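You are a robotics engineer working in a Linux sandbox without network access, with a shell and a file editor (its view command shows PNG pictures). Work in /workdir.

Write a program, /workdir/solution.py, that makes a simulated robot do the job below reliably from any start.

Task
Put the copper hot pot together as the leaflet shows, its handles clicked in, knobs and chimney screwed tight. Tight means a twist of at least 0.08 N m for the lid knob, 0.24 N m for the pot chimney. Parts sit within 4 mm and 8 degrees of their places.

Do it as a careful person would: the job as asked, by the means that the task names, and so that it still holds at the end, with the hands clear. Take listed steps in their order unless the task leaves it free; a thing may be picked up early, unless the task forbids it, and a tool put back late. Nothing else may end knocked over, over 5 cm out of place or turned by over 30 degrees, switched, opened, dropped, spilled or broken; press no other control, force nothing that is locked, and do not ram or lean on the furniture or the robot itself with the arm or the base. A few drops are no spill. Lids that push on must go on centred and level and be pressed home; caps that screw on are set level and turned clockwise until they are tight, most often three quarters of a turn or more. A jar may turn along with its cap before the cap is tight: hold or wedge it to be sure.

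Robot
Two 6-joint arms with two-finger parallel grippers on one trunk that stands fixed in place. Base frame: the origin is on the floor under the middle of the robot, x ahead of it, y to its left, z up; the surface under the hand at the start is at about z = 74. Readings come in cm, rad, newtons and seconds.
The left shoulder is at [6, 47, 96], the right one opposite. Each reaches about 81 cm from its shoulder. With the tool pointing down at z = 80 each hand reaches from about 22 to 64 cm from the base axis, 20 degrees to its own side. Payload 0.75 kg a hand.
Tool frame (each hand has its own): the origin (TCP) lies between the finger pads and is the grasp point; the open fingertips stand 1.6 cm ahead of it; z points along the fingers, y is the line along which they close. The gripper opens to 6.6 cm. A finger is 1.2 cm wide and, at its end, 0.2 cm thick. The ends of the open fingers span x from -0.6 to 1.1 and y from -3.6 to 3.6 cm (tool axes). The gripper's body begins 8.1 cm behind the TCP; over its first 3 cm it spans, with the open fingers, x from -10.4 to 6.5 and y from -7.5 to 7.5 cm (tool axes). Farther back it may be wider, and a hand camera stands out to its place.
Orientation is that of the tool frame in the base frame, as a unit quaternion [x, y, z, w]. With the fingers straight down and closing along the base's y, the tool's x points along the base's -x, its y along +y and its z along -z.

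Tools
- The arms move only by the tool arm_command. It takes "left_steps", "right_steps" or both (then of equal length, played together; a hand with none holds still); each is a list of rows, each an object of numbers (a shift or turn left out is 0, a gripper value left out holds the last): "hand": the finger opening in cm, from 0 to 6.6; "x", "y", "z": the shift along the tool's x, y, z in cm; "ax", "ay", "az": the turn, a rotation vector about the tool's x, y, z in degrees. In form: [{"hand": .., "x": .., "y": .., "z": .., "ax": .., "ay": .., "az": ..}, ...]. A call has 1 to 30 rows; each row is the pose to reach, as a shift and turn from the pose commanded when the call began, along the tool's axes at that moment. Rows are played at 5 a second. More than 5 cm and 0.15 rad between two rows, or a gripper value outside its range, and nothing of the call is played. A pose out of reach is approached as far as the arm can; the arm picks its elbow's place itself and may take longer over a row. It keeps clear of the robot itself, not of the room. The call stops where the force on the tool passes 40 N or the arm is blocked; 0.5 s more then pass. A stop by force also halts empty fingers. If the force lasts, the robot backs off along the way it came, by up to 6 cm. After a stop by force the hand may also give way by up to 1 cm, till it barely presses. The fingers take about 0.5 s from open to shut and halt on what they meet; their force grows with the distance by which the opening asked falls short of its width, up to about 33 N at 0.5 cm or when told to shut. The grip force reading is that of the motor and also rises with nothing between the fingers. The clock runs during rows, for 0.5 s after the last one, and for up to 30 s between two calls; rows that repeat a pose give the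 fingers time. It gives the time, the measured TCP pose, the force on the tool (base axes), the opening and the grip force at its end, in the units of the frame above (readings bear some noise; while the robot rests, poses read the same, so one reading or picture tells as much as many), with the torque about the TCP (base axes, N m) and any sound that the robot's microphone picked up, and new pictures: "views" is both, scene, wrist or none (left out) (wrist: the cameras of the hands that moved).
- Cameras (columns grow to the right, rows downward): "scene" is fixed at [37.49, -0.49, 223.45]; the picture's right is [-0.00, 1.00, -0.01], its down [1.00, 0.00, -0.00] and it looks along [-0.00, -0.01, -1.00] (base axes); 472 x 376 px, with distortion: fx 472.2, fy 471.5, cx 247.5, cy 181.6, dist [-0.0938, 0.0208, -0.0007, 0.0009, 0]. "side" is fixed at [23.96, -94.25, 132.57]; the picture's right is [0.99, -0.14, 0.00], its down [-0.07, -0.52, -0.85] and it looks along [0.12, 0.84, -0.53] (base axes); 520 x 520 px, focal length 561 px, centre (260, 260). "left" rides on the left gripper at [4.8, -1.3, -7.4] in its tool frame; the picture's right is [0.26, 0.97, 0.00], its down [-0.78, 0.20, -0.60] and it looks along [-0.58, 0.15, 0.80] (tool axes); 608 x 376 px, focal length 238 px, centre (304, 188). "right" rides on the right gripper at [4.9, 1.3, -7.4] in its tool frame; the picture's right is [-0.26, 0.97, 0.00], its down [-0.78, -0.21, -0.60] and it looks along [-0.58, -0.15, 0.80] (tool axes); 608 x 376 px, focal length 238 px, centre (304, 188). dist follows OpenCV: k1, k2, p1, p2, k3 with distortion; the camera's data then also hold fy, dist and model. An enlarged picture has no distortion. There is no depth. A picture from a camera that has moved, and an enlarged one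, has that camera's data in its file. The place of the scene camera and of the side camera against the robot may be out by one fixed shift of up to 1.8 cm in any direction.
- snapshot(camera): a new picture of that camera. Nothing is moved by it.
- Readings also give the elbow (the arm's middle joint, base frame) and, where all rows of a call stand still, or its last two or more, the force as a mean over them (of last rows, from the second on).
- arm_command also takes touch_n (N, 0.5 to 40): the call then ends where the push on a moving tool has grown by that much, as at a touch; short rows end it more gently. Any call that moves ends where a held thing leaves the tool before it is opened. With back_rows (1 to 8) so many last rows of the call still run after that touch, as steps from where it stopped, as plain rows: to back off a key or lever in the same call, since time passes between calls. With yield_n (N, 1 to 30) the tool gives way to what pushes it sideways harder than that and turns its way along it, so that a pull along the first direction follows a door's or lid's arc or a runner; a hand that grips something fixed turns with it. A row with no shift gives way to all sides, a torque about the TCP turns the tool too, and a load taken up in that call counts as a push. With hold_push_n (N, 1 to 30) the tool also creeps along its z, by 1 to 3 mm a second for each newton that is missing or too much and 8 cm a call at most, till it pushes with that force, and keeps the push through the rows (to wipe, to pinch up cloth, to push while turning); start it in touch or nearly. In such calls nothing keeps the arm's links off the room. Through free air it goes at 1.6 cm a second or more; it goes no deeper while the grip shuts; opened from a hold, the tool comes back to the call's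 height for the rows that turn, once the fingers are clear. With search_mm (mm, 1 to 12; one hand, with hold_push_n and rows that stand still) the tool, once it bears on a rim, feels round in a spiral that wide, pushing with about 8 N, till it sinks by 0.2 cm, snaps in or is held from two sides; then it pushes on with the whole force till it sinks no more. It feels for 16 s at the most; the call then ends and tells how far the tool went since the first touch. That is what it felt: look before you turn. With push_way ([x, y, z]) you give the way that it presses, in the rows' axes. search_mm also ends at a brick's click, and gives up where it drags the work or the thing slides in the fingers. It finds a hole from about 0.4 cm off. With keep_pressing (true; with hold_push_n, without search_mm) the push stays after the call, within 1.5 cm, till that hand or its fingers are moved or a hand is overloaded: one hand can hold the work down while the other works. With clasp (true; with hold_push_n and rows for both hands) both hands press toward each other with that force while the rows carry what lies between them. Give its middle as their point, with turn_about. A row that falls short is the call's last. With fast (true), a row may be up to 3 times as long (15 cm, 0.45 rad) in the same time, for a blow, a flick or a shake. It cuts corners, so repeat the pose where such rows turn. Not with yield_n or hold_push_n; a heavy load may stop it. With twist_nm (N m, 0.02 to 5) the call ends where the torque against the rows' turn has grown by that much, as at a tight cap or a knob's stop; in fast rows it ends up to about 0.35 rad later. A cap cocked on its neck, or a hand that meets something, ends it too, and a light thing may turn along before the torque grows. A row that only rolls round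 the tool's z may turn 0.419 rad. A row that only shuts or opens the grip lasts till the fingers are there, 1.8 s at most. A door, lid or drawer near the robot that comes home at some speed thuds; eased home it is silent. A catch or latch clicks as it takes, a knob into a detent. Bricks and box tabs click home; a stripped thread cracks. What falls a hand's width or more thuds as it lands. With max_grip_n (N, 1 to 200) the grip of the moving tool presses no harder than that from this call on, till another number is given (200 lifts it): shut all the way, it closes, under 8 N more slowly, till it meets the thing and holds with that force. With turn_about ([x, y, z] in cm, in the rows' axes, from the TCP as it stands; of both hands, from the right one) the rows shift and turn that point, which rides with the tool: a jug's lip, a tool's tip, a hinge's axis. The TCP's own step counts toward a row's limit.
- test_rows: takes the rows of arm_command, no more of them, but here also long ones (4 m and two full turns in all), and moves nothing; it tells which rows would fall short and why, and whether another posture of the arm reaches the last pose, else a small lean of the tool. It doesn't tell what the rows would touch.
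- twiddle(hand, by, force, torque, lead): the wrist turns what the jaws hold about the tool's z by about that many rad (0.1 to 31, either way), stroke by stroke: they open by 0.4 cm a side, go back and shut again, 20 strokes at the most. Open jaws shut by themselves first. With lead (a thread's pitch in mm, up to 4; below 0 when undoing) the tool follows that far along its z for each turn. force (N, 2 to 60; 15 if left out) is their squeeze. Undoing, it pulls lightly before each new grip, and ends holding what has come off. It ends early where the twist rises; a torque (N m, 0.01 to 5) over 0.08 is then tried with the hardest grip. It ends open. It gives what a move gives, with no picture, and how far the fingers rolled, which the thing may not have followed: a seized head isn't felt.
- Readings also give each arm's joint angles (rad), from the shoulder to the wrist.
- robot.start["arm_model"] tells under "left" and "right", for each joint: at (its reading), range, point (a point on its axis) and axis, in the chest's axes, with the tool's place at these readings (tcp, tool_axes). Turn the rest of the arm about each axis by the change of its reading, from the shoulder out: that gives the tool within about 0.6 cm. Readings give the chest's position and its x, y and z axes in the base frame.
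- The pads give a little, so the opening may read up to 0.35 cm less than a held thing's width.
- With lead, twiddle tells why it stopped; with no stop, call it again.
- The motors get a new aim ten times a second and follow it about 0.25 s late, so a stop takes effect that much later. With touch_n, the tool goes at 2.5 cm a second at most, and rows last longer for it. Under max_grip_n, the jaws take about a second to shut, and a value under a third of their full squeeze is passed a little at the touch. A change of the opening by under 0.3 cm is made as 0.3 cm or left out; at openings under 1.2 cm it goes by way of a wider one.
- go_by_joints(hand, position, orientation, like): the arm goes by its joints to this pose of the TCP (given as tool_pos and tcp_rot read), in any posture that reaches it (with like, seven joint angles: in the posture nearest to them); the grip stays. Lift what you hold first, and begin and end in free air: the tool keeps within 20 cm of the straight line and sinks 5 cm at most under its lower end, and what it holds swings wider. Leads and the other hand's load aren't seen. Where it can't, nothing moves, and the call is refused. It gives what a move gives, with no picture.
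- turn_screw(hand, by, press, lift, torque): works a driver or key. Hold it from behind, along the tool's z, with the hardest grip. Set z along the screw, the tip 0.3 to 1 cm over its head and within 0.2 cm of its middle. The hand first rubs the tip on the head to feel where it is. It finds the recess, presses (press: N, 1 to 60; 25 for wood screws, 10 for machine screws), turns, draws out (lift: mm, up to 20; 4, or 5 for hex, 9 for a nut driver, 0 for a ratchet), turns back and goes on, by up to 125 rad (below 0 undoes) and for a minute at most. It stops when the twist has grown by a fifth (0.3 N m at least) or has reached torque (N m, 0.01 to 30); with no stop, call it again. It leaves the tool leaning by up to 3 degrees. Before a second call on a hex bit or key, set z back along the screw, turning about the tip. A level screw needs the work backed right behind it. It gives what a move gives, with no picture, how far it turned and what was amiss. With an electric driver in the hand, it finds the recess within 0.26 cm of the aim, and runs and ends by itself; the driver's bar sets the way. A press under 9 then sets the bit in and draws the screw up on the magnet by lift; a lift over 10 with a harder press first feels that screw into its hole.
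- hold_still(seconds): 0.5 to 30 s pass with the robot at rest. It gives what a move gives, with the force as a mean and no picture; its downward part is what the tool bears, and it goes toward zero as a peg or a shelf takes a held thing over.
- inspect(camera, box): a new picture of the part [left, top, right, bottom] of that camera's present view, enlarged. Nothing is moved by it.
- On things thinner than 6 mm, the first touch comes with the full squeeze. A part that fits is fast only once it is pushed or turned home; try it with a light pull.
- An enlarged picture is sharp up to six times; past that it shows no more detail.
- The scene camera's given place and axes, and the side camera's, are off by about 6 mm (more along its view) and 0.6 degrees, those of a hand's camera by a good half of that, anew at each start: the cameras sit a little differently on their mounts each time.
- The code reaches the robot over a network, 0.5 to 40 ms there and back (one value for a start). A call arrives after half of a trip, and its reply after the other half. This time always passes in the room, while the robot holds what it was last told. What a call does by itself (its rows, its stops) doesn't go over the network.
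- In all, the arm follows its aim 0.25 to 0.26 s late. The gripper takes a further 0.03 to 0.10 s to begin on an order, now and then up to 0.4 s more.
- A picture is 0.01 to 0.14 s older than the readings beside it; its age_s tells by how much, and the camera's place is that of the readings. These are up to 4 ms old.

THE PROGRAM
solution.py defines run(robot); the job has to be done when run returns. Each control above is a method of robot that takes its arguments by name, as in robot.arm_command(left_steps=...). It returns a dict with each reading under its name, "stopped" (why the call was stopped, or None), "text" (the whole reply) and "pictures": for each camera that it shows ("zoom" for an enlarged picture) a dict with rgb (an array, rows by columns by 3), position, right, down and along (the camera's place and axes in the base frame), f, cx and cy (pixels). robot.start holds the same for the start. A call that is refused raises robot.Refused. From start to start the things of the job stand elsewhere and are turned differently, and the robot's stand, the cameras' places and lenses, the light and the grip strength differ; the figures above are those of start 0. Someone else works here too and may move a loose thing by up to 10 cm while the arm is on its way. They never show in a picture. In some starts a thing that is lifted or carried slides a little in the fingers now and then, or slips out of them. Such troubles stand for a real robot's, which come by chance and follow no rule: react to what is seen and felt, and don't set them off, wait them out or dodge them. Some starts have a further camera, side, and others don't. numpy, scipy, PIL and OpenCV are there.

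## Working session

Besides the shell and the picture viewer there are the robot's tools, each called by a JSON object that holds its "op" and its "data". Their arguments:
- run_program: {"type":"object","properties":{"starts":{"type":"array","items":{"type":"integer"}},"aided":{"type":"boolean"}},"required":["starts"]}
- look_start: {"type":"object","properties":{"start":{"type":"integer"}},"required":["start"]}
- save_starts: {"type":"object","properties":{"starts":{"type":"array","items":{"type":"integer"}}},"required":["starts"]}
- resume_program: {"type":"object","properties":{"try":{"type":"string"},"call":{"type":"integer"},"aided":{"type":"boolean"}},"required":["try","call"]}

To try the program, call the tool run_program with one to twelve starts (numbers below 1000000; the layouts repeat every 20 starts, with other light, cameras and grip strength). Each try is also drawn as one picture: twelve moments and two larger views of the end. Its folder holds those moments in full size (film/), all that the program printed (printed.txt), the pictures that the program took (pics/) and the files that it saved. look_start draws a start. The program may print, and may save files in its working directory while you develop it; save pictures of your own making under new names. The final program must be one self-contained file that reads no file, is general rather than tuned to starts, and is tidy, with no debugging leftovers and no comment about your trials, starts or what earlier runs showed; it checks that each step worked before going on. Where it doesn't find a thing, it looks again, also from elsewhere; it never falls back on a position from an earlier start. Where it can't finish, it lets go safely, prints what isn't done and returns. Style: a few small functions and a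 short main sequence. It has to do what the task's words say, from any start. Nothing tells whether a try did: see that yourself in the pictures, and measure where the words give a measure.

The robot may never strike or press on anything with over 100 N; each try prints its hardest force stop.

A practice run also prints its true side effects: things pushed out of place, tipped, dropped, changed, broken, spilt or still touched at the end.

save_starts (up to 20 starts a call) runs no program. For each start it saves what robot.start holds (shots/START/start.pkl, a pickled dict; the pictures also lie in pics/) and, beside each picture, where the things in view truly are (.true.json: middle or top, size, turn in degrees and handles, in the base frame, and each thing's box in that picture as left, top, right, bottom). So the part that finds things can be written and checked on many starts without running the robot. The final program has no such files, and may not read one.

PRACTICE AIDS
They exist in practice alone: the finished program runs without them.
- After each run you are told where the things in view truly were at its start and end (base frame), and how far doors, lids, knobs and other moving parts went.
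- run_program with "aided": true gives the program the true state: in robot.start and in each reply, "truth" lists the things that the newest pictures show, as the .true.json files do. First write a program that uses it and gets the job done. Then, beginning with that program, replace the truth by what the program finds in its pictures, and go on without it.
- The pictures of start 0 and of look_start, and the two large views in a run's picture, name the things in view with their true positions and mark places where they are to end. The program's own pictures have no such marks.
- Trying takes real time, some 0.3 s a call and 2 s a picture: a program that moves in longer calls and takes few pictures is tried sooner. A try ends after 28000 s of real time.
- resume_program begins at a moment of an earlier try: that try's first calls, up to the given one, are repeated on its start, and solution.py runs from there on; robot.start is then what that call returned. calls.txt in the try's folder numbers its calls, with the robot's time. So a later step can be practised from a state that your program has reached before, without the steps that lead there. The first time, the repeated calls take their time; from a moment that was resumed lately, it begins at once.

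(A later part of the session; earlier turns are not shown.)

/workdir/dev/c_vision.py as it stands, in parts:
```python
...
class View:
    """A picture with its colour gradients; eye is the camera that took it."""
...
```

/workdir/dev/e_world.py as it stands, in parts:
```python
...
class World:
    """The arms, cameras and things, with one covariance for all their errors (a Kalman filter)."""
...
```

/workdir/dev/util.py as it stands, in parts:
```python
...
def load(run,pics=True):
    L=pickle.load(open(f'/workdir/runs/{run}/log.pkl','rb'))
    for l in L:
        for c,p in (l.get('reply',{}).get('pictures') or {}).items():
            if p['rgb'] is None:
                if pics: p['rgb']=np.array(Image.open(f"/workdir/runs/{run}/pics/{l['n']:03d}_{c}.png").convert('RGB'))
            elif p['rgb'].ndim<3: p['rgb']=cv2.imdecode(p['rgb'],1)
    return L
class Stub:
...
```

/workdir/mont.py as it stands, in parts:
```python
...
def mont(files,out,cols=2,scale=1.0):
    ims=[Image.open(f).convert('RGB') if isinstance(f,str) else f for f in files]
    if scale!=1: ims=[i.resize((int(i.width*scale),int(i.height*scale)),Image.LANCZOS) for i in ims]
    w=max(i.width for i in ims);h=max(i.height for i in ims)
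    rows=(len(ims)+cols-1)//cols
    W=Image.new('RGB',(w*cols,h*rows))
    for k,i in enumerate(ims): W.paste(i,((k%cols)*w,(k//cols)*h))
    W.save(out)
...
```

{"op": "run_program", "data": {"starts": [0,1,2,3,4,5,6,7,8,9], "aided": true}}

```text
start 0: the program ran to its end; ended at 34 s after 23 calls; force stops 0; side effects: none; picture: runs/009_start0/film.png
truly, at the start (base frame, cm): copper hot pot middle [44.5, -8.0, 81.2], turned -90.0 degrees; ash pan middle [27.5, 16.5, 76.0], turned -180.0 degrees; fire grate middle [34.2, -31.0, 78.5], turned -93.0 degrees; charcoal stick middle [33.8, -40.0, 78.1], turned -93.0 degrees; broth divider middle [31.1, -52.0, 76.9], turned -93.0 degrees; broth divider middle [35.1, -52.2, 76.9], turned -93.0 degrees; broth divider middle [39.1, -52.4, 76.9], turned -93.0 degrees; broth divider middle [43.1, -52.6, 76.9], turned -93.0 degrees; half lid middle [37.5, 17.5, 75.9], turned -90.0 degrees; half lid middle [50.3, 17.5, 75.9], turned -90.0 degrees; draught pipe middle [55.6, -33.1, 76.9], turned -93.0 degrees; damper cap middle [52.1, -42.9, 76.1], turned -93.0 degrees; loop handle middle [42.0, 34.5, 77.3], turned -90.0 degrees; loop handle middle [51.0, 34.5, 77.3], turned -90.0 degrees; lid knob middle [27.0, 34.5, 75.7], turned -90.0 degrees; lid knob middle [33.0, 34.5, 75.7], turned -90.0 degrees
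truly, at the end (base frame, cm): copper hot pot middle [44.5, -8.0, 81.2], turned -90.0 degrees; ash pan middle [27.5, 16.5, 76.0], turned -180.0 degrees; fire grate middle [34.2, -31.0, 78.5], turned -93.0 degrees; charcoal stick middle [33.8, -40.0, 78.1], turned -93.0 degrees; broth divider middle [31.1, -52.0, 76.9], turned -93.0 degrees; broth divider middle [35.1, -52.2, 76.9], turned -93.0 degrees; broth divider middle [39.1, -52.4, 76.9], turned -93.0 degrees; broth divider middle [43.1, -52.6, 76.9], turned -93.0 degrees; half lid middle [37.5, 17.5, 75.9], turned -90.0 degrees; half lid middle [50.3, 17.5, 75.9], turned -90.0 degrees; draught pipe middle [55.6, -33.1, 76.9], turned -93.0 degrees; damper cap middle [52.1, -42.9, 76.1], turned -93.0 degrees; loop handle middle [42.0, 34.5, 77.3], turned -90.0 degrees; loop handle middle [51.0, 34.5, 77.3], turned -90.0 degrees; lid knob middle [27.0, 34.5, 75.7], turned -90.0 degrees; lid knob middle [33.0, 34.5, 75.7], turned -90.0 degrees

start 1: the program ran to its end; ended at 34 s after 23 calls; force stops 0; side effects: none; picture: runs/009_start1/film.png
truly, at the start (base frame, cm): copper hot pot middle [49.5, -8.0, 81.2], turned -90.0 degrees; ash pan middle [32.9, 17.7, 76.0], turned 178.0 degrees; fire grate middle [39.9, -28.4, 78.5], turned -105.0 degrees; charcoal stick middle [37.6, -37.1, 78.1], turned -105.0 degrees; broth divider middle [32.5, -48.3, 76.9], turned -105.0 degrees; broth divider middle [36.4, -49.3, 76.9], turned -105.0 degrees; broth divider middle [40.3, -50.4, 76.9], turned -105.0 degrees; broth divider middle [44.1, -51.4, 76.9], turned -105.0 degrees; half lid middle [42.9, 18.2, 75.9], turned -92.0 degrees; half lid middle [55.7, 17.7, 75.9], turned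 -92.0 degrees; draught pipe middle [60.4, -34.9, 76.9], turned -105.0 degrees; damper cap middle [54.9, -43.8, 76.1], turned -105.0 degrees; loop handle middle [48.2, 35.0, 77.3], turned -92.0 degrees; loop handle middle [57.2, 34.6, 77.3], turned -92.0 degrees; lid knob middle [33.2, 35.7, 75.7], turned -92.0 degrees; lid knob middle [39.2, 35.4, 75.7], turned -92.0 degrees
truly, at the end (base frame, cm): copper hot pot middle [49.5, -8.0, 81.2], turned -90.0 degrees; ash pan middle [32.9, 17.7, 76.0], turned 178.0 degrees; fire grate middle [39.9, -28.4, 78.5], turned -105.0 degrees; charcoal stick middle [37.6, -37.1, 78.1], turned -105.0 degrees; broth divider middle [32.5, -48.3, 76.9], turned -105.0 degrees; broth divider middle [36.4, -49.3, 76.9], turned -105.0 degrees; broth divider middle [40.3, -50.4, 76.9], turned -105.0 degrees; broth divider middle [44.1, -51.4, 76.9], turned -105.0 degrees; half lid middle [42.9, 18.2, 75.9], turned -92.0 degrees; half lid middle [55.7, 17.7, 75.9], turned -92.0 degrees; draught pipe middle [60.4, -34.9, 76.9], turned -105.0 degrees; damper cap middle [54.9, -43.8, 76.1], turned -105.0 degrees; loop handle middle [48.2, 35.0, 77.3], turned -92.0 degrees; loop handle middle [57.2, 34.6, 77.3], turned -92.0 degrees; lid knob middle [33.2, 35.7, 75.7], turned -92.0 degrees; lid knob middle [39.2, 35.4, 75.7], turned -92.0 degrees

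start 2: the program ran to its end; ended at 34 s after 23 calls; force stops 0; side effects: none; picture: runs/009_start2/film.png
truly, at the start (base frame, cm): copper hot pot middle [44.5, -13.0, 81.2], turned -90.0 degrees; ash pan middle [27.5, 11.5, 76.0], turned 180.0 degrees; fire grate middle [33.7, -33.1, 78.5], turned -87.0 degrees; charcoal stick middle [34.1, -42.1, 78.1], turned -87.0 degrees; broth divider middle [32.7, -54.3, 76.9], turned -87.0 degrees; broth divider middle [36.7, -54.1, 76.9], turned -87.0 degrees; broth divider middle [40.7, -54.0, 76.9], turned -87.0 degrees; broth divider middle [44.7, -53.8, 76.9], turned -87.0 degrees; half lid middle [37.5, 12.5, 75.9], turned -90.0 degrees; half lid middle [50.3, 12.5, 75.9], turned -90.0 degrees; draught pipe middle [55.3, -33.2, 76.9], turned -87.0 degrees; damper cap middle [52.7, -43.3, 76.1], turned -87.0 degrees; loop handle middle [42.0, 29.5, 77.3], turned -90.0 degrees; loop handle middle [51.0, 29.5, 77.3], turned -90.0 degrees; lid knob middle [27.0, 29.5, 75.7], turned -90.0 degrees; lid knob middle [33.0, 29.5, 75.7], turned -90.0 degrees
truly, at the end (base frame, cm): copper hot pot middle [44.5, -13.0, 81.2], turned -90.0 degrees; ash pan middle [27.5, 11.5, 76.0], turned 180.0 degrees; fire grate middle [33.7, -33.1, 78.5], turned -87.0 degrees; charcoal stick middle [34.1, -42.1, 78.1], turned -87.0 degrees; broth divider middle [32.7, -54.3, 76.9], turned -87.0 degrees; broth divider middle [36.7, -54.1, 76.9], turned -87.0 degrees; broth divider middle [40.7, -54.0, 76.9], turned -87.0 degrees; broth divider middle [44.7, -53.8, 76.9], turned -87.0 degrees; half lid middle [37.5, 12.5, 75.9], turned -90.0 degrees; half lid middle [50.3, 12.5, 75.9], turned -90.0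 degrees; draught pipe middle [55.3, -33.2, 76.9], turned -87.0 degrees; damper cap middle [52.7, -43.3, 76.1], turned -87.0 degrees; loop handle middle [42.0, 29.5, 77.3], turned -90.0 degrees; loop handle middle [51.0, 29.5, 77.3], turned -90.0 degrees; lid knob middle [27.0, 29.5, 75.7], turned -90.0 degrees; lid knob middle [33.0, 29.5, 75.7], turned -90.0 degrees

start 3: the program ran to its end; ended at 35 s after 23 calls; force stops 0; side effects: none; picture: runs/009_start3/film.png
truly, at the start (base frame, cm): copper hot pot middle [49.5, -3.0, 81.2], turned -90.0 degrees; ash pan middle [32.5, 21.5, 76.0], turned -180.0 degrees; fire grate middle [37.7, -25.1, 78.5], turned -100.0 degrees; charcoal stick middle [36.2, -33.9, 78.1], turned -100.0 degrees; broth divider middle [32.3, -45.6, 76.9], turned -100.0 degrees; broth divider middle [36.2, -46.2, 76.9], turned -100.0 degrees; broth divider middle [40.1, -46.9, 76.9], turned -100.0 degrees; broth divider middle [44.1, -47.6, 76.9], turned -100.0 degrees; half lid middle [42.4, 22.5, 75.9], turned -90.0 degrees; half lid middle [55.2, 22.5, 75.9], turned -90.0 degrees; draught pipe middle [58.8, -29.6, 76.9], turned -100.0 degrees; damper cap middle [54.2, -39.0, 76.1], turned -100.0 degrees; loop handle middle [47.0, 39.5, 77.3], turned -90.0 degrees; loop handle middle [56.0, 39.5, 77.3], turned -90.0 degrees; lid knob middle [32.0, 39.5, 75.7], turned -90.0 degrees; lid knob middle [38.0, 39.5, 75.7], turned -90.0 degrees
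truly, at the end (base frame, cm): copper hot pot middle [49.5, -3.0, 81.2], turned -90.0 degrees; ash pan middle [32.5, 21.5, 76.0], turned -180.0 degrees; fire grate middle [37.7, -25.1, 78.5], turned -100.0 degrees; charcoal stick middle [36.2, -33.9, 78.1], turned -100.0 degrees; broth divider middle [32.3, -45.6, 76.9], turned -100.0 degrees; broth divider middle [36.2, -46.2, 76.9], turned -100.0 degrees; broth divider middle [40.1, -46.9, 76.9], turned -100.0 degrees; broth divider middle [44.1, -47.6, 76.9], turned -100.0 degrees; half lid middle [42.4, 22.5, 75.9], turned -90.0 degrees; half lid middle [55.2, 22.5, 75.9], turned -90.0 degrees; draught pipe middle [58.8, -29.6, 76.9], turned -100.0 degrees; damper cap middle [54.2, -39.0, 76.1], turned -100.0 degrees; loop handle middle [47.0, 39.5, 77.3], turned -90.0 degrees; loop handle middle [56.0, 39.5, 77.3], turned -90.0 degrees; lid knob middle [32.0, 39.5, 75.7], turned -90.0 degrees; lid knob middle [38.0, 39.5, 75.7], turned -90.0 degrees

start 4: the program ran to its end; ended at 34 s after 23 calls; force stops 0; side effects: none; picture: runs/009_start4/film.png
truly, at the start (base frame, cm): copper hot pot middle [44.5, -3.0, 81.2], turned -90.0 degrees; ash pan middle [27.1, 22.7, 76.0], turned -13.0 degrees; fire grate middle [34.3, -26.3, 78.5], turned -94.0 degrees; charcoal stick middle [33.7, -35.3, 78.1], turned -94.0 degrees; broth divider middle [30.9, -47.2, 76.9], turned -94.0 degrees; broth divider middle [34.8, -47.5, 76.9], turned -94.0 degrees; broth divider middle [38.8, -47.8, 76.9], turned -94.0 degrees; broth divider middle [42.8, -48.0, 76.9], turned -94.0 degrees; half lid middle [37.1, 23.5, 75.9], turned -92.0 degrees; half lid middle [49.9, 23.0, 75.9], turned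 -92.0 degrees; draught pipe middle [55.6, -28.7, 76.9], turned -94.0 degrees; damper cap middle [52.0, -38.5, 76.1], turned -94.0 degrees; loop handle middle [42.4, 40.3, 77.3], turned -92.0 degrees; loop handle middle [51.4, 40.0, 77.3], turned -92.0 degrees; lid knob middle [27.4, 41.0, 75.7], turned -92.0 degrees; lid knob middle [33.4, 40.7, 75.7], turned -92.0 degrees
truly, at the end (base frame, cm): copper hot pot middle [44.5, -3.0, 81.2], turned -90.0 degrees; ash pan middle [27.1, 22.7, 76.0], turned -13.0 degrees; fire grate middle [34.3, -26.3, 78.5], turned -94.0 degrees; charcoal stick middle [33.7, -35.3, 78.1], turned -94.0 degrees; broth divider middle [30.9, -47.2, 76.9], turned -94.0 degrees; broth divider middle [34.8, -47.5, 76.9], turned -94.0 degrees; broth divider middle [38.8, -47.8, 76.9], turned -94.0 degrees; broth divider middle [42.8, -48.0, 76.9], turned -94.0 degrees; half lid middle [37.1, 23.5, 75.9], turned -92.0 degrees; half lid middle [49.9, 23.0, 75.9], turned -92.0 degrees; draught pipe middle [55.6, -28.7, 76.9], turned -94.0 degrees; damper cap middle [52.0, -38.5, 76.1], turned -94.0 degrees; loop handle middle [42.4, 40.3, 77.3], turned -92.0 degrees; loop handle middle [51.4, 40.0, 77.3], turned -92.0 degrees; lid knob middle [27.4, 41.0, 75.7], turned -92.0 degrees; lid knob middle [33.4, 40.7, 75.7], turned -92.0 degrees

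start 5: the program ran to its end; ended at 34 s after 23 calls; force stops 0; side effects: none; picture: runs/009_start5/film.png
truly, at the start (base frame, cm): copper hot pot middle [46.4, 1.9, 81.2], turned -90.0 degrees; ash pan middle [27.5, 26.5, 76.0], turned 180.0 degrees; fire grate middle [29.8, -21.0, 78.5], turned -82.0 degrees; charcoal stick middle [31.0, -29.9, 78.1], turned -82.0 degrees; broth divider middle [30.6, -42.2, 76.9], turned -82.0 degrees; broth divider middle [34.6, -41.7, 76.9], turned -82.0 degrees; broth divider middle [38.5, -41.1, 76.9], turned -82.0 degrees; broth divider middle [42.5, -40.6, 76.9], turned -82.0 degrees; half lid middle [37.5, 27.5, 75.9], turned -90.0 degrees; half lid middle [50.3, 27.5, 75.9], turned -90.0 degrees; draught pipe middle [51.2, -19.2, 76.9], turned -82.0 degrees; damper cap middle [49.6, -29.5, 76.1], turned -82.0 degrees; loop handle middle [42.0, 44.5, 77.3], turned -90.0 degrees; loop handle middle [51.0, 44.5, 77.3], turned -90.0 degrees; lid knob middle [27.0, 44.5, 75.7], turned -90.0 degrees; lid knob middle [33.0, 44.5, 75.7], turned -90.0 degrees
truly, at the end (base frame, cm): copper hot pot middle [46.4, 1.9, 81.2], turned -90.0 degrees; ash pan middle [27.5, 26.5, 76.0], turned 180.0 degrees; fire grate middle [29.8, -21.0, 78.5], turned -82.0 degrees; charcoal stick middle [31.0, -29.9, 78.1], turned -82.0 degrees; broth divider middle [30.6, -42.2, 76.9], turned -82.0 degrees; broth divider middle [34.6, -41.7, 76.9], turned -82.0 degrees; broth divider middle [38.5, -41.1, 76.9], turned -82.0 degrees; broth divider middle [42.5, -40.6, 76.9], turned -82.0 degrees; half lid middle [37.5, 27.5, 75.9], turned -90.0 degrees; half lid middle [50.3, 27.5, 75.9], turned -90.0 degrees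; draught pipe middle [51.2, -19.2, 76.9], turned -82.0 degrees; damper cap middle [49.6, -29.5, 76.1], turned -82.0 degrees; loop handle middle [42.0, 44.5, 77.3], turned -90.0 degrees; loop handle middle [51.0, 44.5, 77.3], turned -90.0 degrees; lid knob middle [27.0, 44.5, 75.7], turned -90.0 degrees; lid knob middle [33.0, 44.5, 75.7], turned -90.0 degrees

start 6: the program ran to its end; ended at 35 s after 23 calls; force stops 0; side effects: none; picture: runs/009_start6/film.png
truly, at the start (base frame, cm): copper hot pot middle [44.5, -3.0, 81.2], turned -90.0 degrees; ash pan middle [29.5, 22.4, 76.0], turned 179.0 degrees; fire grate middle [33.6, -23.1, 78.5], turned -92.0 degrees; charcoal stick middle [33.3, -32.1, 78.1], turned -92.0 degrees; broth divider middle [31.0, -44.2, 76.9], turned -92.0 degrees; broth divider middle [35.0, -44.3, 76.9], turned -92.0 degrees; broth divider middle [39.0, -44.4, 76.9], turned -92.0 degrees; broth divider middle [43.0, -44.5, 76.9], turned -92.0 degrees; half lid middle [39.5, 23.2, 75.9], turned -91.0 degrees; half lid middle [52.3, 23.0, 75.9], turned -91.0 degrees; draught pipe middle [55.1, -24.7, 76.9], turned -92.0 degrees; damper cap middle [51.8, -34.6, 76.1], turned -92.0 degrees; loop handle middle [44.4, 40.1, 77.3], turned -91.0 degrees; loop handle middle [53.4, 39.9, 77.3], turned -91.0 degrees; lid knob middle [29.4, 40.4, 75.7], turned -91.0 degrees; lid knob middle [35.4, 40.3, 75.7], turned -91.0 degrees
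truly, at the end (base frame, cm): copper hot pot middle [44.5, -3.0, 81.2], turned -90.0 degrees; ash pan middle [29.5, 22.4, 76.0], turned 179.0 degrees; fire grate middle [33.6, -23.1, 78.5], turned -92.0 degrees; charcoal stick middle [33.3, -32.1, 78.1], turned -92.0 degrees; broth divider middle [31.0, -44.2, 76.9], turned -92.0 degrees; broth divider middle [35.0, -44.3, 76.9], turned -92.0 degrees; broth divider middle [39.0, -44.4, 76.9], turned -92.0 degrees; broth divider middle [43.0, -44.5, 76.9], turned -92.0 degrees; half lid middle [39.5, 23.2, 75.9], turned -91.0 degrees; half lid middle [52.3, 23.0, 75.9], turned -91.0 degrees; draught pipe middle [55.1, -24.7, 76.9], turned -92.0 degrees; damper cap middle [51.8, -34.6, 76.1], turned -92.0 degrees; loop handle middle [44.4, 40.1, 77.3], turned -91.0 degrees; loop handle middle [53.4, 39.9, 77.3], turned -91.0 degrees; lid knob middle [29.4, 40.4, 75.7], turned -91.0 degrees; lid knob middle [35.4, 40.3, 75.7], turned -91.0 degrees

start 7: the program ran to its end; ended at 44 s after 26 calls; force stops 0; side effects: none; picture: runs/009_start7/film.png
truly, at the start (base frame, cm): copper hot pot middle [45.7, 0.0, 81.2], turned -180.0 degrees; ash pan middle [32.5, 26.5, 76.0], turned 180.0 degrees; fire grate middle [38.2, -19.5, 78.5], turned -92.0 degrees; charcoal stick middle [37.9, -28.5, 78.1], turned -92.0 degrees; broth divider middle [35.5, -40.5, 76.9], turned -92.0 degrees; broth divider middle [39.5, -40.7, 76.9], turned -92.0 degrees; broth divider middle [43.5, -40.8, 76.9], turned -92.0 degrees; broth divider middle [47.5, -40.9, 76.9], turned -92.0 degrees; half lid middle [42.5, 27.5, 75.9], turned -90.0 degrees; half lid middle [55.3, 27.5, 75.9], turned -90.0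 degrees; draught pipe middle [59.7, -21.1, 76.9], turned -92.0 degrees; damper cap middle [56.3, -31.0, 76.1], turned -92.0 degrees; loop handle middle [47.0, 44.5, 77.3], turned -90.0 degrees; loop handle middle [56.0, 44.5, 77.3], turned -90.0 degrees; lid knob middle [32.0, 44.5, 75.7], turned -90.0 degrees; lid knob middle [38.0, 44.5, 75.7], turned -90.0 degrees
truly, at the end (base frame, cm): copper hot pot middle [45.7, 0.0, 81.2], turned -180.0 degrees; ash pan middle [32.5, 26.5, 76.0], turned 180.0 degrees; fire grate middle [38.2, -19.5, 78.5], turned -92.0 degrees; charcoal stick middle [37.9, -28.5, 78.1], turned -92.0 degrees; broth divider middle [35.5, -40.5, 76.9], turned -92.0 degrees; broth divider middle [39.5, -40.7, 76.9], turned -92.0 degrees; broth divider middle [43.5, -40.8, 76.9], turned -92.0 degrees; broth divider middle [47.5, -40.9, 76.9], turned -92.0 degrees; half lid middle [42.5, 27.5, 75.9], turned -90.0 degrees; half lid middle [55.3, 27.5, 75.9], turned -90.0 degrees; draught pipe middle [59.7, -21.1, 76.9], turned -92.0 degrees; damper cap middle [56.3, -31.0, 76.1], turned -92.0 degrees; loop handle middle [47.0, 44.5, 77.3], turned -90.0 degrees; loop handle middle [56.0, 44.5, 77.3], turned -90.0 degrees; lid knob middle [32.0, 44.5, 75.7], turned -90.0 degrees; lid knob middle [38.0, 44.5, 75.7], turned -90.0 degrees

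start 8: the program ran to its end; ended at 43 s after 26 calls; force stops 0; side effects: none; picture: runs/009_start8/film.png
truly, at the start (base frame, cm): copper hot pot middle [40.1, 2.1, 81.2], turned -5.0 degrees; ash pan middle [32.7, 26.7, 76.0], turned 179.0 degrees; fire grate middle [34.5, -21.0, 78.5], turned -88.0 degrees; charcoal stick middle [34.8, -30.0, 78.1], turned -88.0 degrees; broth divider middle [33.2, -42.1, 76.9], turned -88.0 degrees; broth divider middle [37.2, -42.0, 76.9], turned -88.0 degrees; broth divider middle [41.2, -41.9, 76.9], turned -88.0 degrees; broth divider middle [45.2, -41.7, 76.9], turned -88.0 degrees; half lid middle [42.7, 27.6, 75.9], turned -91.0 degrees; half lid middle [55.5, 27.4, 75.9], turned -91.0 degrees; draught pipe middle [56.0, -21.3, 76.9], turned -88.0 degrees; damper cap middle [53.4, -31.4, 76.1], turned -88.0 degrees; loop handle middle [47.5, 44.5, 77.3], turned -91.0 degrees; loop handle middle [56.5, 44.4, 77.3], turned -91.0 degrees; lid knob middle [32.5, 44.7, 75.7], turned -91.0 degrees; lid knob middle [38.5, 44.6, 75.7], turned -91.0 degrees
truly, at the end (base frame, cm): copper hot pot middle [40.1, 2.1, 81.2], turned -5.0 degrees; ash pan middle [32.7, 26.7, 76.0], turned 179.0 degrees; fire grate middle [34.5, -21.0, 78.5], turned -88.0 degrees; charcoal stick middle [34.8, -30.0, 78.1], turned -88.0 degrees; broth divider middle [33.2, -42.1, 76.9], turned -88.0 degrees; broth divider middle [37.2, -42.0, 76.9], turned -88.0 degrees; broth divider middle [41.2, -41.9, 76.9], turned -88.0 degrees; broth divider middle [45.2, -41.7, 76.9], turned -88.0 degrees; half lid middle [42.7, 27.6, 75.9], turned -91.0 degrees; half lid middle [55.5, 27.4, 75.9], turned -91.0 degrees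; draught pipe middle [56.0, -21.3, 76.9], turned -88.0 degrees; damper cap middle [53.4, -31.4, 76.1], turned -88.0 degrees; loop handle middle [47.5, 44.5, 77.3], turned -91.0 degrees; loop handle middle [56.5, 44.4, 77.3], turned -91.0 degrees; lid knob middle [32.5, 44.7, 75.7], turned -91.0 degrees; lid knob middle [38.5, 44.6, 75.7], turned -91.0 degrees

start 9: the program ran to its end; ended at 35 s after 23 calls; force stops 0; side effects: none; picture: runs/009_start9/film.png
truly, at the start (base frame, cm): copper hot pot middle [44.5, 2.0, 81.2], turned -90.0 degrees; ash pan middle [27.5, 26.5, 76.0], turned 180.0 degrees; fire grate middle [31.6, -18.1, 78.5], turned -98.0 degrees; charcoal stick middle [30.3, -27.0, 78.1], turned -98.0 degrees; broth divider middle [26.6, -38.7, 76.9], turned -98.0 degrees; broth divider middle [30.5, -39.3, 76.9], turned -98.0 degrees; broth divider middle [34.5, -39.8, 76.9], turned -98.0 degrees; broth divider middle [38.5, -40.4, 76.9], turned -98.0 degrees; half lid middle [37.5, 27.5, 75.9], turned -90.0 degrees; half lid middle [50.3, 27.5, 75.9], turned -90.0 degrees; draught pipe middle [52.7, -22.1, 76.9], turned -98.0 degrees; damper cap middle [48.3, -31.6, 76.1], turned -98.0 degrees; loop handle middle [42.0, 44.5, 77.3], turned -90.0 degrees; loop handle middle [51.0, 44.5, 77.3], turned -90.0 degrees; lid knob middle [27.0, 44.5, 75.7], turned -90.0 degrees; lid knob middle [33.0, 44.5, 75.7], turned -90.0 degrees
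truly, at the end (base frame, cm): copper hot pot middle [44.5, 2.0, 81.2], turned -90.0 degrees; ash pan middle [27.5, 26.5, 76.0], turned 180.0 degrees; fire grate middle [31.6, -18.1, 78.5], turned -98.0 degrees; charcoal stick middle [30.3, -27.0, 78.1], turned -98.0 degrees; broth divider middle [26.6, -38.7, 76.9], turned -98.0 degrees; broth divider middle [30.5, -39.3, 76.9], turned -98.0 degrees; broth divider middle [34.5, -39.8, 76.9], turned -98.0 degrees; broth divider middle [38.5, -40.4, 76.9], turned -98.0 degrees; half lid middle [37.5, 27.5, 75.9], turned -90.0 degrees; half lid middle [50.3, 27.5, 75.9], turned -90.0 degrees; draught pipe middle [52.7, -22.1, 76.9], turned -98.0 degrees; damper cap middle [48.3, -31.6, 76.1], turned -98.0 degrees; loop handle middle [42.0, 44.5, 77.3], turned -90.0 degrees; loop handle middle [51.0, 44.5, 77.3], turned -90.0 degrees; lid knob middle [27.0, 44.5, 75.7], turned -90.0 degrees; lid knob middle [33.0, 44.5, 75.7], turned -90.0 degrees
```

{"op": "run_program", "data": {"starts": [10,11,12,13,14,15,16,17,18,19], "aided": true}}

```text
start 10: the program ran to its end; ended at 35 s after 23 calls; force stops 0; side effects: none; picture: runs/010_start10/film.png
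truly, at the start (base frame, cm): copper hot pot middle [52.7, 2.3, 81.2], turned -172.0 degrees; ash pan middle [32.5, 26.5, 76.0], turned -180.0 degrees; fire grate middle [37.6, -21.8, 78.5], turned -90.0 degrees; charcoal stick middle [37.7, -30.8, 78.1], turned -90.0 degrees; broth divider middle [35.8, -43.0, 76.9], turned -90.0 degrees; broth divider middle [39.8, -42.9, 76.9], turned -90.0 degrees; broth divider middle [43.8, -42.9, 76.9], turned -90.0 degrees; broth divider middle [47.8, -42.9, 76.9], turned -90.0 degrees; half lid middle [42.4, 27.5, 75.9], turned -90.0 degrees; half lid middle [55.2, 27.5, 75.9], turned -90.0 degrees; draught pipe middle [59.1, -22.7, 76.9], turned -90.0 degrees; damper cap middle [56.2, -32.7, 76.1], turned -90.0 degrees; loop handle middle [47.0, 44.5, 77.3], turned -90.0 degrees; loop handle middle [56.0, 44.5, 77.3], turned -90.0 degrees; lid knob middle [32.0, 44.5, 75.7], turned -90.0 degrees; lid knob middle [38.0, 44.5, 75.7], turned -90.0 degrees
truly, at the end (base frame, cm): copper hot pot middle [52.7, 2.3, 81.2], turned -172.0 degrees; ash pan middle [32.5, 26.5, 76.0], turned -180.0 degrees; fire grate middle [37.6, -21.8, 78.5], turned -90.0 degrees; charcoal stick middle [37.7, -30.8, 78.1], turned -90.0 degrees; broth divider middle [35.8, -43.0, 76.9], turned -90.0 degrees; broth divider middle [39.8, -42.9, 76.9], turned -90.0 degrees; broth divider middle [43.8, -42.9, 76.9], turned -90.0 degrees; broth divider middle [47.8, -42.9, 76.9], turned -90.0 degrees; half lid middle [42.4, 27.5, 75.9], turned -90.0 degrees; half lid middle [55.2, 27.5, 75.9], turned -90.0 degrees; draught pipe middle [59.1, -22.7, 76.9], turned -90.0 degrees; damper cap middle [56.2, -32.7, 76.1], turned -90.0 degrees; loop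 handle middle [47.0, 44.5, 77.3], turned -90.0 degrees; loop handle middle [56.0, 44.5, 77.3], turned -90.0 degrees; lid knob middle [32.0, 44.5, 75.7], turned -90.0 degrees; lid knob middle [38.0, 44.5, 75.7], turned -90.0 degrees
Traceback (most recent call last):
  File "solution.py", line 715, in run
    _run(Spy(robot))
    ~~~~^^^^^^^^^^^^
  File "solution.py", line 686, in run
    a.move(at(0, 0, 7) @ G, G); a.picture(); a.move(at(0, 0, 7) @ G, back)
    ~~~~~~^^^^^^^^^^^^^^^^^^^^
  File "solution.py", line 515, in move
    raise Mishap(f"a pose is out of the {self.side} arm's reach")
<run_path>.Mishap: a pose is out of the right arm's reach

start 11: the program ran to its end; ended at 35 s after 23 calls; force stops 0; side effects: none; picture: runs/010_start11/film.png
truly, at the start (base frame, cm): copper hot pot middle [49.5, -8.0, 81.2], turned -90.0 degrees; ash pan middle [32.3, 16.8, 76.0], turned -177.0 degrees; fire grate middle [39.9, -28.0, 78.5], turned -100.0 degrees; charcoal stick middle [38.4, -36.9, 78.1], turned -100.0 degrees; broth divider middle [34.4, -48.5, 76.9], turned -100.0 degrees; broth divider middle [38.4, -49.2, 76.9], turned -100.0 degrees; broth divider middle [42.3, -49.8, 76.9], turned -100.0 degrees; broth divider middle [46.3, -50.5, 76.9], turned -100.0 degrees; half lid middle [42.2, 18.3, 75.9], turned -87.0 degrees; half lid middle [54.9, 19.0, 75.9], turned -87.0 degrees; draught pipe middle [61.0, -32.6, 76.9], turned -100.0 degrees; damper cap middle [56.3, -42.0, 76.1], turned -100.0 degrees; loop handle middle [45.8, 35.5, 77.3], turned -87.0 degrees; loop handle middle [54.8, 36.0, 77.3], turned -87.0 degrees; lid knob middle [30.8, 34.7, 75.7], turned -87.0 degrees; lid knob middle [36.8, 35.0, 75.7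], turned -87.0 degrees
truly, at the end (base frame, cm): copper hot pot middle [49.5, -8.0, 81.2], turned -90.0 degrees; ash pan middle [32.3, 16.8, 76.0], turned -177.0 degrees; fire grate middle [39.9, -28.0, 78.5], turned -100.0 degrees; charcoal stick middle [38.4, -36.9, 78.1], turned -100.0 degrees; broth divider middle [34.4, -48.5, 76.9], turned -100.0 degrees; broth divider middle [38.4, -49.2, 76.9], turned -100.0 degrees; broth divider middle [42.3, -49.8, 76.9], turned -100.0 degrees; broth divider middle [46.3, -50.5, 76.9], turned -100.0 degrees; half lid middle [42.2, 18.3, 75.9], turned -87.0 degrees; half lid middle [54.9, 19.0, 75.9], turned -87.0 degrees; draught pipe middle [61.0, -32.6, 76.9], turned -100.0 degrees; damper cap middle [56.3, -42.0, 76.1], turned -100.0 degrees; loop handle middle [45.8, 35.5, 77.3], turned -87.0 degrees; loop handle middle [54.8, 36.0, 77.3], turned -87.0 degrees; lid knob middle [30.8, 34.7, 75.7], turned -87.0 degrees; lid knob middle [36.8, 35.0, 75.7], turned -87.0 degrees

start 12: the program ran to its end; ended at 35 s after 23 calls; force stops 0; side effects: none; picture: runs/010_start12/film.png
truly, at the start (base frame, cm): copper hot pot middle [44.5, -3.0, 81.2], turned -90.0 degrees; ash pan middle [27.5, 21.5, 76.0], turned 180.0 degrees; fire grate middle [33.8, -23.0, 78.5], turned -102.0 degrees; charcoal stick middle [32.0, -31.8, 78.1], turned -102.0 degrees; broth divider middle [27.5, -43.3, 76.9], turned -102.0 degrees; broth divider middle [31.4, -44.1, 76.9], turned -102.0 degrees; broth divider middle [35.4, -44.9, 76.9], turned -102.0 degrees; broth divider middle [39.3, -45.7, 76.9], turned -102.0 degrees; half lid middle [37.5, 22.5, 75.9], turned -90.0 degrees; half lid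 middle [50.3, 22.5, 75.9], turned -90.0 degrees; draught pipe middle [54.6, -28.3, 76.9], turned -102.0 degrees; damper cap middle [49.7, -37.5, 76.1], turned -102.0 degrees; loop handle middle [42.0, 39.5, 77.3], turned -90.0 degrees; loop handle middle [51.0, 39.5, 77.3], turned -90.0 degrees; lid knob middle [27.0, 39.5, 75.7], turned -90.0 degrees; lid knob middle [33.0, 39.5, 75.7], turned -90.0 degrees
truly, at the end (base frame, cm): copper hot pot middle [44.5, -3.0, 81.2], turned -90.0 degrees; ash pan middle [27.5, 21.5, 76.0], turned 180.0 degrees; fire grate middle [33.8, -23.0, 78.5], turned -102.0 degrees; charcoal stick middle [32.0, -31.8, 78.1], turned -102.0 degrees; broth divider middle [27.5, -43.3, 76.9], turned -102.0 degrees; broth divider middle [31.4, -44.1, 76.9], turned -102.0 degrees; broth divider middle [35.4, -44.9, 76.9], turned -102.0 degrees; broth divider middle [39.3, -45.7, 76.9], turned -102.0 degrees; half lid middle [37.5, 22.5, 75.9], turned -90.0 degrees; half lid middle [50.3, 22.5, 75.9], turned -90.0 degrees; draught pipe middle [54.6, -28.3, 76.9], turned -102.0 degrees; damper cap middle [49.7, -37.5, 76.1], turned -102.0 degrees; loop handle middle [42.0, 39.5, 77.3], turned -90.0 degrees; loop handle middle [51.0, 39.5, 77.3], turned -90.0 degrees; lid knob middle [27.0, 39.5, 75.7], turned -90.0 degrees; lid knob middle [33.0, 39.5, 75.7], turned -90.0 degrees

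start 13: the program ran to its end; ended at 43 s after 26 calls; force stops 0; side effects: none; picture: runs/010_start13/film.png
truly, at the start (base frame, cm): copper hot pot middle [47.6, 2.0, 81.2], turned 3.0 degrees; ash pan middle [28.3, 26.7, 76.0], turned 179.0 degrees; fire grate middle [29.9, -19.4, 78.5], turned -90.0 degrees; charcoal stick middle [29.9, -28.4, 78.1], turned -90.0 degrees; broth divider middle [28.0, -40.5, 76.9], turned -90.0 degrees; broth divider middle [32.0, -40.5, 76.9], turned -90.0 degrees; broth divider middle [36.0, -40.5, 76.9], turned -90.0 degrees; broth divider middle [40.0, -40.5, 76.9], turned -90.0 degrees; half lid middle [38.3, 27.5, 75.9], turned -91.0 degrees; half lid middle [51.1, 27.3, 75.9], turned -91.0 degrees; draught pipe middle [51.4, -20.4, 76.9], turned -90.0 degrees; damper cap middle [48.4, -30.4, 76.1], turned -90.0 degrees; loop handle middle [43.2, 44.4, 77.3], turned -91.0 degrees; loop handle middle [52.2, 44.3, 77.3], turned -91.0 degrees; lid knob middle [28.2, 44.7, 75.7], turned -91.0 degrees; lid knob middle [34.2, 44.6, 75.7], turned -91.0 degrees
truly, at the end (base frame, cm): copper hot pot middle [47.6, 2.0, 81.2], turned 3.0 degrees; ash pan middle [28.3, 26.7, 76.0], turned 179.0 degrees; fire grate middle [29.9, -19.4, 78.5], turned -90.0 degrees; charcoal stick middle [29.9, -28.4, 78.1], turned -90.0 degrees; broth divider middle [28.0, -40.5, 76.9], turned -90.0 degrees; broth divider middle [32.0, -40.5, 76.9], turned -90.0 degrees; broth divider middle [36.0, -40.5, 76.9], turned -90.0 degrees; broth divider middle [40.0, -40.5, 76.9], turned -90.0 degrees; half lid middle [38.3, 27.5, 75.9], turned -91.0 degrees; half lid middle [51.1, 27.3, 75.9], turned -91.0 degrees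; draught pipe middle [51.4, -20.4, 76.9], turned -90.0 degrees; damper cap middle [48.4, -30.4, 76.1], turned -90.0 degrees; loop handle middle [43.2, 44.4, 77.3], turned -91.0 degrees; loop handle middle [52.2, 44.3, 77.3], turned -91.0 degrees; lid knob middle [28.2, 44.7, 75.7], turned -91.0 degrees; lid knob middle [34.2, 44.6, 75.7], turned -91.0 degrees

start 14: the program ran to its end; ended at 44 s after 26 calls; force stops 0; side effects: none; picture: runs/010_start14/film.png
truly, at the start (base frame, cm): copper hot pot middle [46.2, 2.0, 81.2], turned -174.0 degrees; ash pan middle [32.5, 26.5, 76.0], turned 180.0 degrees; fire grate middle [38.5, -19.3, 78.5], turned -85.0 degrees; charcoal stick middle [39.3, -28.2, 78.1], turned -85.0 degrees; broth divider middle [38.3, -40.5, 76.9], turned -85.0 degrees; broth divider middle [42.3, -40.1, 76.9], turned -85.0 degrees; broth divider middle [46.3, -39.8, 76.9], turned -85.0 degrees; broth divider middle [50.3, -39.5, 76.9], turned -85.0 degrees; half lid middle [42.5, 27.5, 75.9], turned -90.0 degrees; half lid middle [55.3, 27.5, 75.9], turned -90.0 degrees; draught pipe middle [60.0, -18.5, 76.9], turned -85.0 degrees; damper cap middle [57.9, -28.7, 76.1], turned -85.0 degrees; loop handle middle [47.0, 44.5, 77.3], turned -90.0 degrees; loop handle middle [56.0, 44.5, 77.3], turned -90.0 degrees; lid knob middle [32.0, 44.5, 75.7], turned -90.0 degrees; lid knob middle [38.0, 44.5, 75.7], turned -90.0 degrees
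truly, at the end (base frame, cm): copper hot pot middle [46.2, 2.0, 81.2], turned -174.0 degrees; ash pan middle [32.5, 26.5, 76.0], turned 180.0 degrees; fire grate middle [38.5, -19.3, 78.5], turned -85.0 degrees; charcoal stick middle [39.3, -28.2, 78.1], turned -85.0 degrees; broth divider middle [38.3, -40.5, 76.9], turned -85.0 degrees; broth divider middle [42.3, -40.1, 76.9], turned -85.0 degrees; broth divider middle [46.3, -39.8, 76.9], turned -85.0 degrees; broth divider middle [50.3, -39.5, 76.9], turned -85.0 degrees; half lid middle [42.5, 27.5, 75.9], turned -90.0 degrees; half lid middle [55.3, 27.5, 75.9], turned -90.0 degrees; draught pipe middle [60.0, -18.5, 76.9], turned -85.0 degrees; damper cap middle [57.9, -28.7, 76.1], turned -85.0 degrees; loop handle middle [47.0, 44.5, 77.3], turned -90.0 degrees; loop handle middle [56.0, 44.5, 77.3], turned -90.0 degrees; lid knob middle [32.0, 44.5, 75.7], turned -90.0 degrees; lid knob middle [38.0, 44.5, 75.7], turned -90.0 degrees

start 15: the program ran to its end; ended at 34 s after 23 calls; force stops 0; side effects: none; picture: runs/010_start15/film.png
truly, at the start (base frame, cm): copper hot pot middle [49.5, 2.0, 81.2], turned -90.0 degrees; ash pan middle [32.5, 26.5, 76.0], turned 180.0 degrees; fire grate middle [39.0, -20.0, 78.5], turned -88.0 degrees; charcoal stick middle [39.3, -29.0, 78.1], turned -88.0 degrees; broth divider middle [37.7, -41.2, 76.9], turned -88.0 degrees; broth divider middle [41.7, -41.1, 76.9], turned -88.0 degrees; broth divider middle [45.7, -41.0, 76.9], turned -88.0 degrees; broth divider middle [49.7, -40.9, 76.9], turned -88.0 degrees; half lid middle [42.5, 27.5, 75.9], turned -90.0 degrees; half lid middle [55.3, 27.5, 75.9], turned -90.0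 degrees; draught pipe middle [60.6, -20.4, 76.9], turned -88.0 degrees; damper cap middle [57.9, -30.5, 76.1], turned -88.0 degrees; loop handle middle [47.0, 44.5, 77.3], turned -90.0 degrees; loop handle middle [56.0, 44.5, 77.3], turned -90.0 degrees; lid knob middle [32.0, 44.5, 75.7], turned -90.0 degrees; lid knob middle [38.0, 44.5, 75.7], turned -90.0 degrees
truly, at the end (base frame, cm): copper hot pot middle [49.5, 2.0, 81.2], turned -90.0 degrees; ash pan middle [32.5, 26.5, 76.0], turned 180.0 degrees; fire grate middle [39.0, -20.0, 78.5], turned -88.0 degrees; charcoal stick middle [39.3, -29.0, 78.1], turned -88.0 degrees; broth divider middle [37.7, -41.2, 76.9], turned -88.0 degrees; broth divider middle [41.7, -41.1, 76.9], turned -88.0 degrees; broth divider middle [45.7, -41.0, 76.9], turned -88.0 degrees; broth divider middle [49.7, -40.9, 76.9], turned -88.0 degrees; half lid middle [42.5, 27.5, 75.9], turned -90.0 degrees; half lid middle [55.3, 27.5, 75.9], turned -90.0 degrees; draught pipe middle [60.6, -20.4, 76.9], turned -88.0 degrees; damper cap middle [57.9, -30.5, 76.1], turned -88.0 degrees; loop handle middle [47.0, 44.5, 77.3], turned -90.0 degrees; loop handle middle [56.0, 44.5, 77.3], turned -90.0 degrees; lid knob middle [32.0, 44.5, 75.7], turned -90.0 degrees; lid knob middle [38.0, 44.5, 75.7], turned -90.0 degrees

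start 16: the program ran to its end; ended at 35 s after 23 calls; force stops 0; side effects: none; picture: runs/010_start16/film.png
truly, at the start (base frame, cm): copper hot pot middle [54.5, -3.0, 81.2], turned -90.0 degrees; ash pan middle [36.5, 20.4, 76.0], turned 5.0 degrees; fire grate middle [38.6, -23.2, 78.5], turned -87.0 degrees; charcoal stick middle [39.0, -32.2, 78.1], turned -87.0 degrees; broth divider middle [37.6, -44.4, 76.9], turned -87.0 degrees; broth divider middle [41.6, -44.2, 76.9], turned -87.0 degrees; broth divider middle [45.6, -44.0, 76.9], turned -87.0 degrees; broth divider middle [49.6, -43.8, 76.9], turned -87.0 degrees; half lid middle [45.8, 23.4, 75.9], turned -89.0 degrees; half lid middle [58.6, 23.5, 75.9], turned -89.0 degrees; draught pipe middle [60.1, -23.2, 76.9], turned -87.0 degrees; damper cap middle [57.6, -33.3, 76.1], turned -87.0 degrees; loop handle middle [50.2, 40.4, 77.3], turned -89.0 degrees; loop handle middle [59.2, 40.5, 77.3], turned -89.0 degrees; lid knob middle [35.1, 40.2, 75.7], turned -89.0 degrees; lid knob middle [41.1, 40.3, 75.7], turned -89.0 degrees
truly, at the end (base frame, cm): copper hot pot middle [54.5, -3.0, 81.2], turned -90.0 degrees; ash pan middle [36.5, 20.4, 76.0], turned 5.0 degrees; fire grate middle [38.6, -23.2, 78.5], turned -87.0 degrees; charcoal stick middle [39.0, -32.2, 78.1], turned -87.0 degrees; broth divider middle [37.6, -44.4, 76.9], turned -87.0 degrees; broth divider middle [41.6, -44.2, 76.9], turned -87.0 degrees; broth divider middle [45.6, -44.0, 76.9], turned -87.0 degrees; broth divider middle [49.6, -43.8, 76.9], turned -87.0 degrees; half lid middle [45.8, 23.4, 75.9], turned -89.0 degrees; half lid middle [58.6, 23.5, 75.9], turned -89.0 degrees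; draught pipe middle [60.1, -23.2, 76.9], turned -87.0 degrees; damper cap middle [57.6, -33.3, 76.1], turned -87.0 degrees; loop handle middle [50.2, 40.4, 77.3], turned -89.0 degrees; loop handle middle [59.2, 40.5, 77.3], turned -89.0 degrees; lid knob middle [35.1, 40.2, 75.7], turned -89.0 degrees; lid knob middle [41.1, 40.3, 75.7], turned -89.0 degrees

start 17: the program ran to its end; ended at 35 s after 23 calls; force stops 0; side effects: none; picture: runs/010_start17/film.png
truly, at the start (base frame, cm): copper hot pot middle [49.5, -3.0, 81.2], turned -90.0 degrees; ash pan middle [32.0, 22.8, 76.0], turned 179.0 degrees; fire grate middle [35.5, -25.5, 78.5], turned -92.0 degrees; charcoal stick middle [35.3, -34.5, 78.1], turned -92.0 degrees; broth divider middle [32.9, -46.6, 76.9], turned -92.0 degrees; broth divider middle [36.9, -46.7, 76.9], turned -92.0 degrees; broth divider middle [40.9, -46.8, 76.9], turned -92.0 degrees; broth divider middle [44.9, -47.0, 76.9], turned -92.0 degrees; half lid middle [42.0, 23.6, 75.9], turned -91.0 degrees; half lid middle [54.8, 23.3, 75.9], turned -91.0 degrees; draught pipe middle [57.0, -27.2, 76.9], turned -92.0 degrees; damper cap middle [53.7, -37.1, 76.1], turned -92.0 degrees; loop handle middle [46.9, 40.5, 77.3], turned -91.0 degrees; loop handle middle [55.9, 40.3, 77.3], turned -91.0 degrees; lid knob middle [31.8, 40.8, 75.7], turned -91.0 degrees; lid knob middle [37.8, 40.6, 75.7], turned -91.0 degrees
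truly, at the end (base frame, cm): copper hot pot middle [49.5, -3.0, 81.2], turned -90.0 degrees; ash pan middle [32.0, 22.8, 76.0], turned 179.0 degrees; fire grate middle [35.5, -25.5, 78.5], turned -92.0 degrees; charcoal stick middle [35.3, -34.5, 78.1], turned -92.0 degrees; broth divider middle [32.9, -46.6, 76.9], turned -92.0 degrees; broth divider middle [36.9, -46.7, 76.9], turned -92.0 degrees; broth divider middle [40.9, -46.8, 76.9], turned -92.0 degrees; broth divider middle [44.9, -47.0, 76.9], turned -92.0 degrees; half lid middle [42.0, 23.6, 75.9], turned -91.0 degrees; half lid middle [54.8, 23.3, 75.9], turned -91.0 degrees; draught pipe middle [57.0, -27.2, 76.9], turned -92.0 degrees; damper cap middle [53.7, -37.1, 76.1], turned -92.0 degrees; loop handle middle [46.9, 40.5, 77.3], turned -91.0 degrees; loop handle middle [55.9, 40.3, 77.3], turned -91.0 degrees; lid knob middle [31.8, 40.8, 75.7], turned -91.0 degrees; lid knob middle [37.8, 40.6, 75.7], turned -91.0 degrees

start 18: the program ran to its end; ended at 34 s after 23 calls; force stops 0; side effects: none; picture: runs/010_start18/film.png
truly, at the start (base frame, cm): copper hot pot middle [49.5, 2.0, 81.2], turned -90.0 degrees; ash pan middle [31.4, 27.1, 76.0], turned -179.0 degrees; fire grate middle [40.2, -18.4, 78.5], turned -106.0 degrees; charcoal stick middle [37.6, -27.0, 78.1], turned -106.0 degrees; broth divider middle [32.3, -38.1, 76.9], turned -106.0 degrees; broth divider middle [36.2, -39.2, 76.9], turned -106.0 degrees; broth divider middle [40.0, -40.3, 76.9], turned -106.0 degrees; broth divider middle [43.9, -41.4, 76.9], turned -106.0 degrees; half lid middle [41.4, 28.3, 75.9], turned -89.0 degrees; half lid middle [54.2, 28.4, 75.9], turned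 -89.0 degrees; draught pipe middle [60.5, -25.3, 76.9], turned -106.0 degrees; damper cap middle [54.8, -34.1, 76.1], turned -106.0 degrees; loop handle middle [45.8, 45.3, 77.3], turned -89.0 degrees; loop handle middle [54.8, 45.4, 77.3], turned -89.0 degrees; lid knob middle [30.7, 45.1, 75.7], turned -89.0 degrees; lid knob middle [36.7, 45.2, 75.7], turned -89.0 degrees
truly, at the end (base frame, cm): copper hot pot middle [49.5, 2.0, 81.2], turned -90.0 degrees; ash pan middle [31.4, 27.1, 76.0], turned -179.0 degrees; fire grate middle [40.2, -18.4, 78.5], turned -106.0 degrees; charcoal stick middle [37.6, -27.0, 78.1], turned -106.0 degrees; broth divider middle [32.3, -38.1, 76.9], turned -106.0 degrees; broth divider middle [36.2, -39.2, 76.9], turned -106.0 degrees; broth divider middle [40.0, -40.3, 76.9], turned -106.0 degrees; broth divider middle [43.9, -41.4, 76.9], turned -106.0 degrees; half lid middle [41.4, 28.3, 75.9], turned -89.0 degrees; half lid middle [54.2, 28.4, 75.9], turned -89.0 degrees; draught pipe middle [60.5, -25.3, 76.9], turned -106.0 degrees; damper cap middle [54.8, -34.1, 76.1], turned -106.0 degrees; loop handle middle [45.8, 45.3, 77.3], turned -89.0 degrees; loop handle middle [54.8, 45.4, 77.3], turned -89.0 degrees; lid knob middle [30.7, 45.1, 75.7], turned -89.0 degrees; lid knob middle [36.7, 45.2, 75.7], turned -89.0 degrees

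start 19: the program ran to its end; ended at 43 s after 26 calls; force stops 0; side effects: none; picture: runs/010_start19/film.png
truly, at the start (base frame, cm): copper hot pot middle [44.4, 1.4, 81.2], turned -3.0 degrees; ash pan middle [31.5, 26.0, 76.0], turned -178.0 degrees; fire grate middle [33.5, -20.1, 78.5], turned -91.0 degrees; charcoal stick middle [33.4, -29.1, 78.1], turned -91.0 degrees; broth divider middle [31.2, -41.2, 76.9], turned -91.0 degrees; broth divider middle [35.2, -41.2, 76.9], turned -91.0 degrees; broth divider middle [39.2, -41.3, 76.9], turned -91.0 degrees; broth divider middle [43.2, -41.4, 76.9], turned -91.0 degrees; half lid middle [41.4, 27.3, 75.9], turned -88.0 degrees; half lid middle [54.2, 27.7, 75.9], turned -88.0 degrees; draught pipe middle [55.0, -21.4, 76.9], turned -91.0 degrees; damper cap middle [51.9, -31.4, 76.1], turned -91.0 degrees; loop handle middle [45.4, 44.4, 77.3], turned -88.0 degrees; loop handle middle [54.4, 44.8, 77.3], turned -88.0 degrees; lid knob middle [30.4, 43.9, 75.7], turned -88.0 degrees; lid knob middle [36.4, 44.1, 75.7], turned -88.0 degrees
truly, at the end (base frame, cm): copper hot pot middle [44.4, 1.4, 81.2], turned -3.0 degrees; ash pan middle [31.5, 26.0, 76.0], turned -178.0 degrees; fire grate middle [33.5, -20.1, 78.5], turned -91.0 degrees; charcoal stick middle [33.4, -29.1, 78.1], turned -91.0 degrees; broth divider middle [31.2, -41.2, 76.9], turned -91.0 degrees; broth divider middle [35.2, -41.2, 76.9], turned -91.0 degrees; broth divider middle [39.2, -41.3, 76.9], turned -91.0 degrees; broth divider middle [43.2, -41.4, 76.9], turned -91.0 degrees; half lid middle [41.4, 27.3, 75.9], turned -88.0 degrees; half lid middle [54.2, 27.7, 75.9], turned -88.0 degrees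; draught pipe middle [55.0, -21.4, 76.9], turned -91.0 degrees; damper cap middle [51.9, -31.4, 76.1], turned -91.0 degrees; loop handle middle [45.4, 44.4, 77.3], turned -88.0 degrees; loop handle middle [54.4, 44.8, 77.3], turned -88.0 degrees; lid knob middle [30.4, 43.9, 75.7], turned -88.0 degrees; lid knob middle [36.4, 44.1, 75.7], turned -88.0 degrees
```

```bash
cd /workdir
cat > dev/t1.py <<'E'
import sys
sys.path.insert(0,'dev')
from util import *
run=lambda s:f'{9+s//10:03d}_start{s}'
ims=[]
for s in (8,16,18,13):
    L=load(run(s)); w=World(Stub(L[0]['reply']))
    for k in (3,4,5):
        p=list(L[k]['reply']['pictures'].values())[0]; v=View(p,w.overhead)
        l=cv2.GaussianBlur(np.log(cv2.GaussianBlur(v.rgb.astype(np.float32),(0,0),1)+6),(0,0),.5)
        g=np.minimum(l[...,1]-l[...,0],1.5*(l[...,1]-l[...,2])+.15)
        if k>3: ims.append(Image.fromarray(v.rgb))
        ims.append(Image.fromarray(np.clip(g*300+80,0,255).astype(np.uint8)))
mont(ims,'pics/m.png',5,.8)
E
python3 dev/t1.py
```

```text
Traceback (most recent call last):
  File "/workdir/dev/t1.py", line 7, in <module>
    L=load(run(s)); w=World(Stub(L[0]['reply']))
  File "/workdir/dev/util.py", line 35, in load
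    if pics: p['rgb']=np.array(Image.open(f"/workdir/runs/{run}/pics/{l['n']:03d}_{c}.png").convert('RGB'))
                               ~~~~~~~~~~^^^^^^^^^^^^^^^^^^^^^^^^^^^^^^^^^^^^^^^^^^^^^^^^^^
FileNotFoundError: [Errno 2] No such file or directory: '/workdir/runs/009_start8/pics/010_right.png'
```

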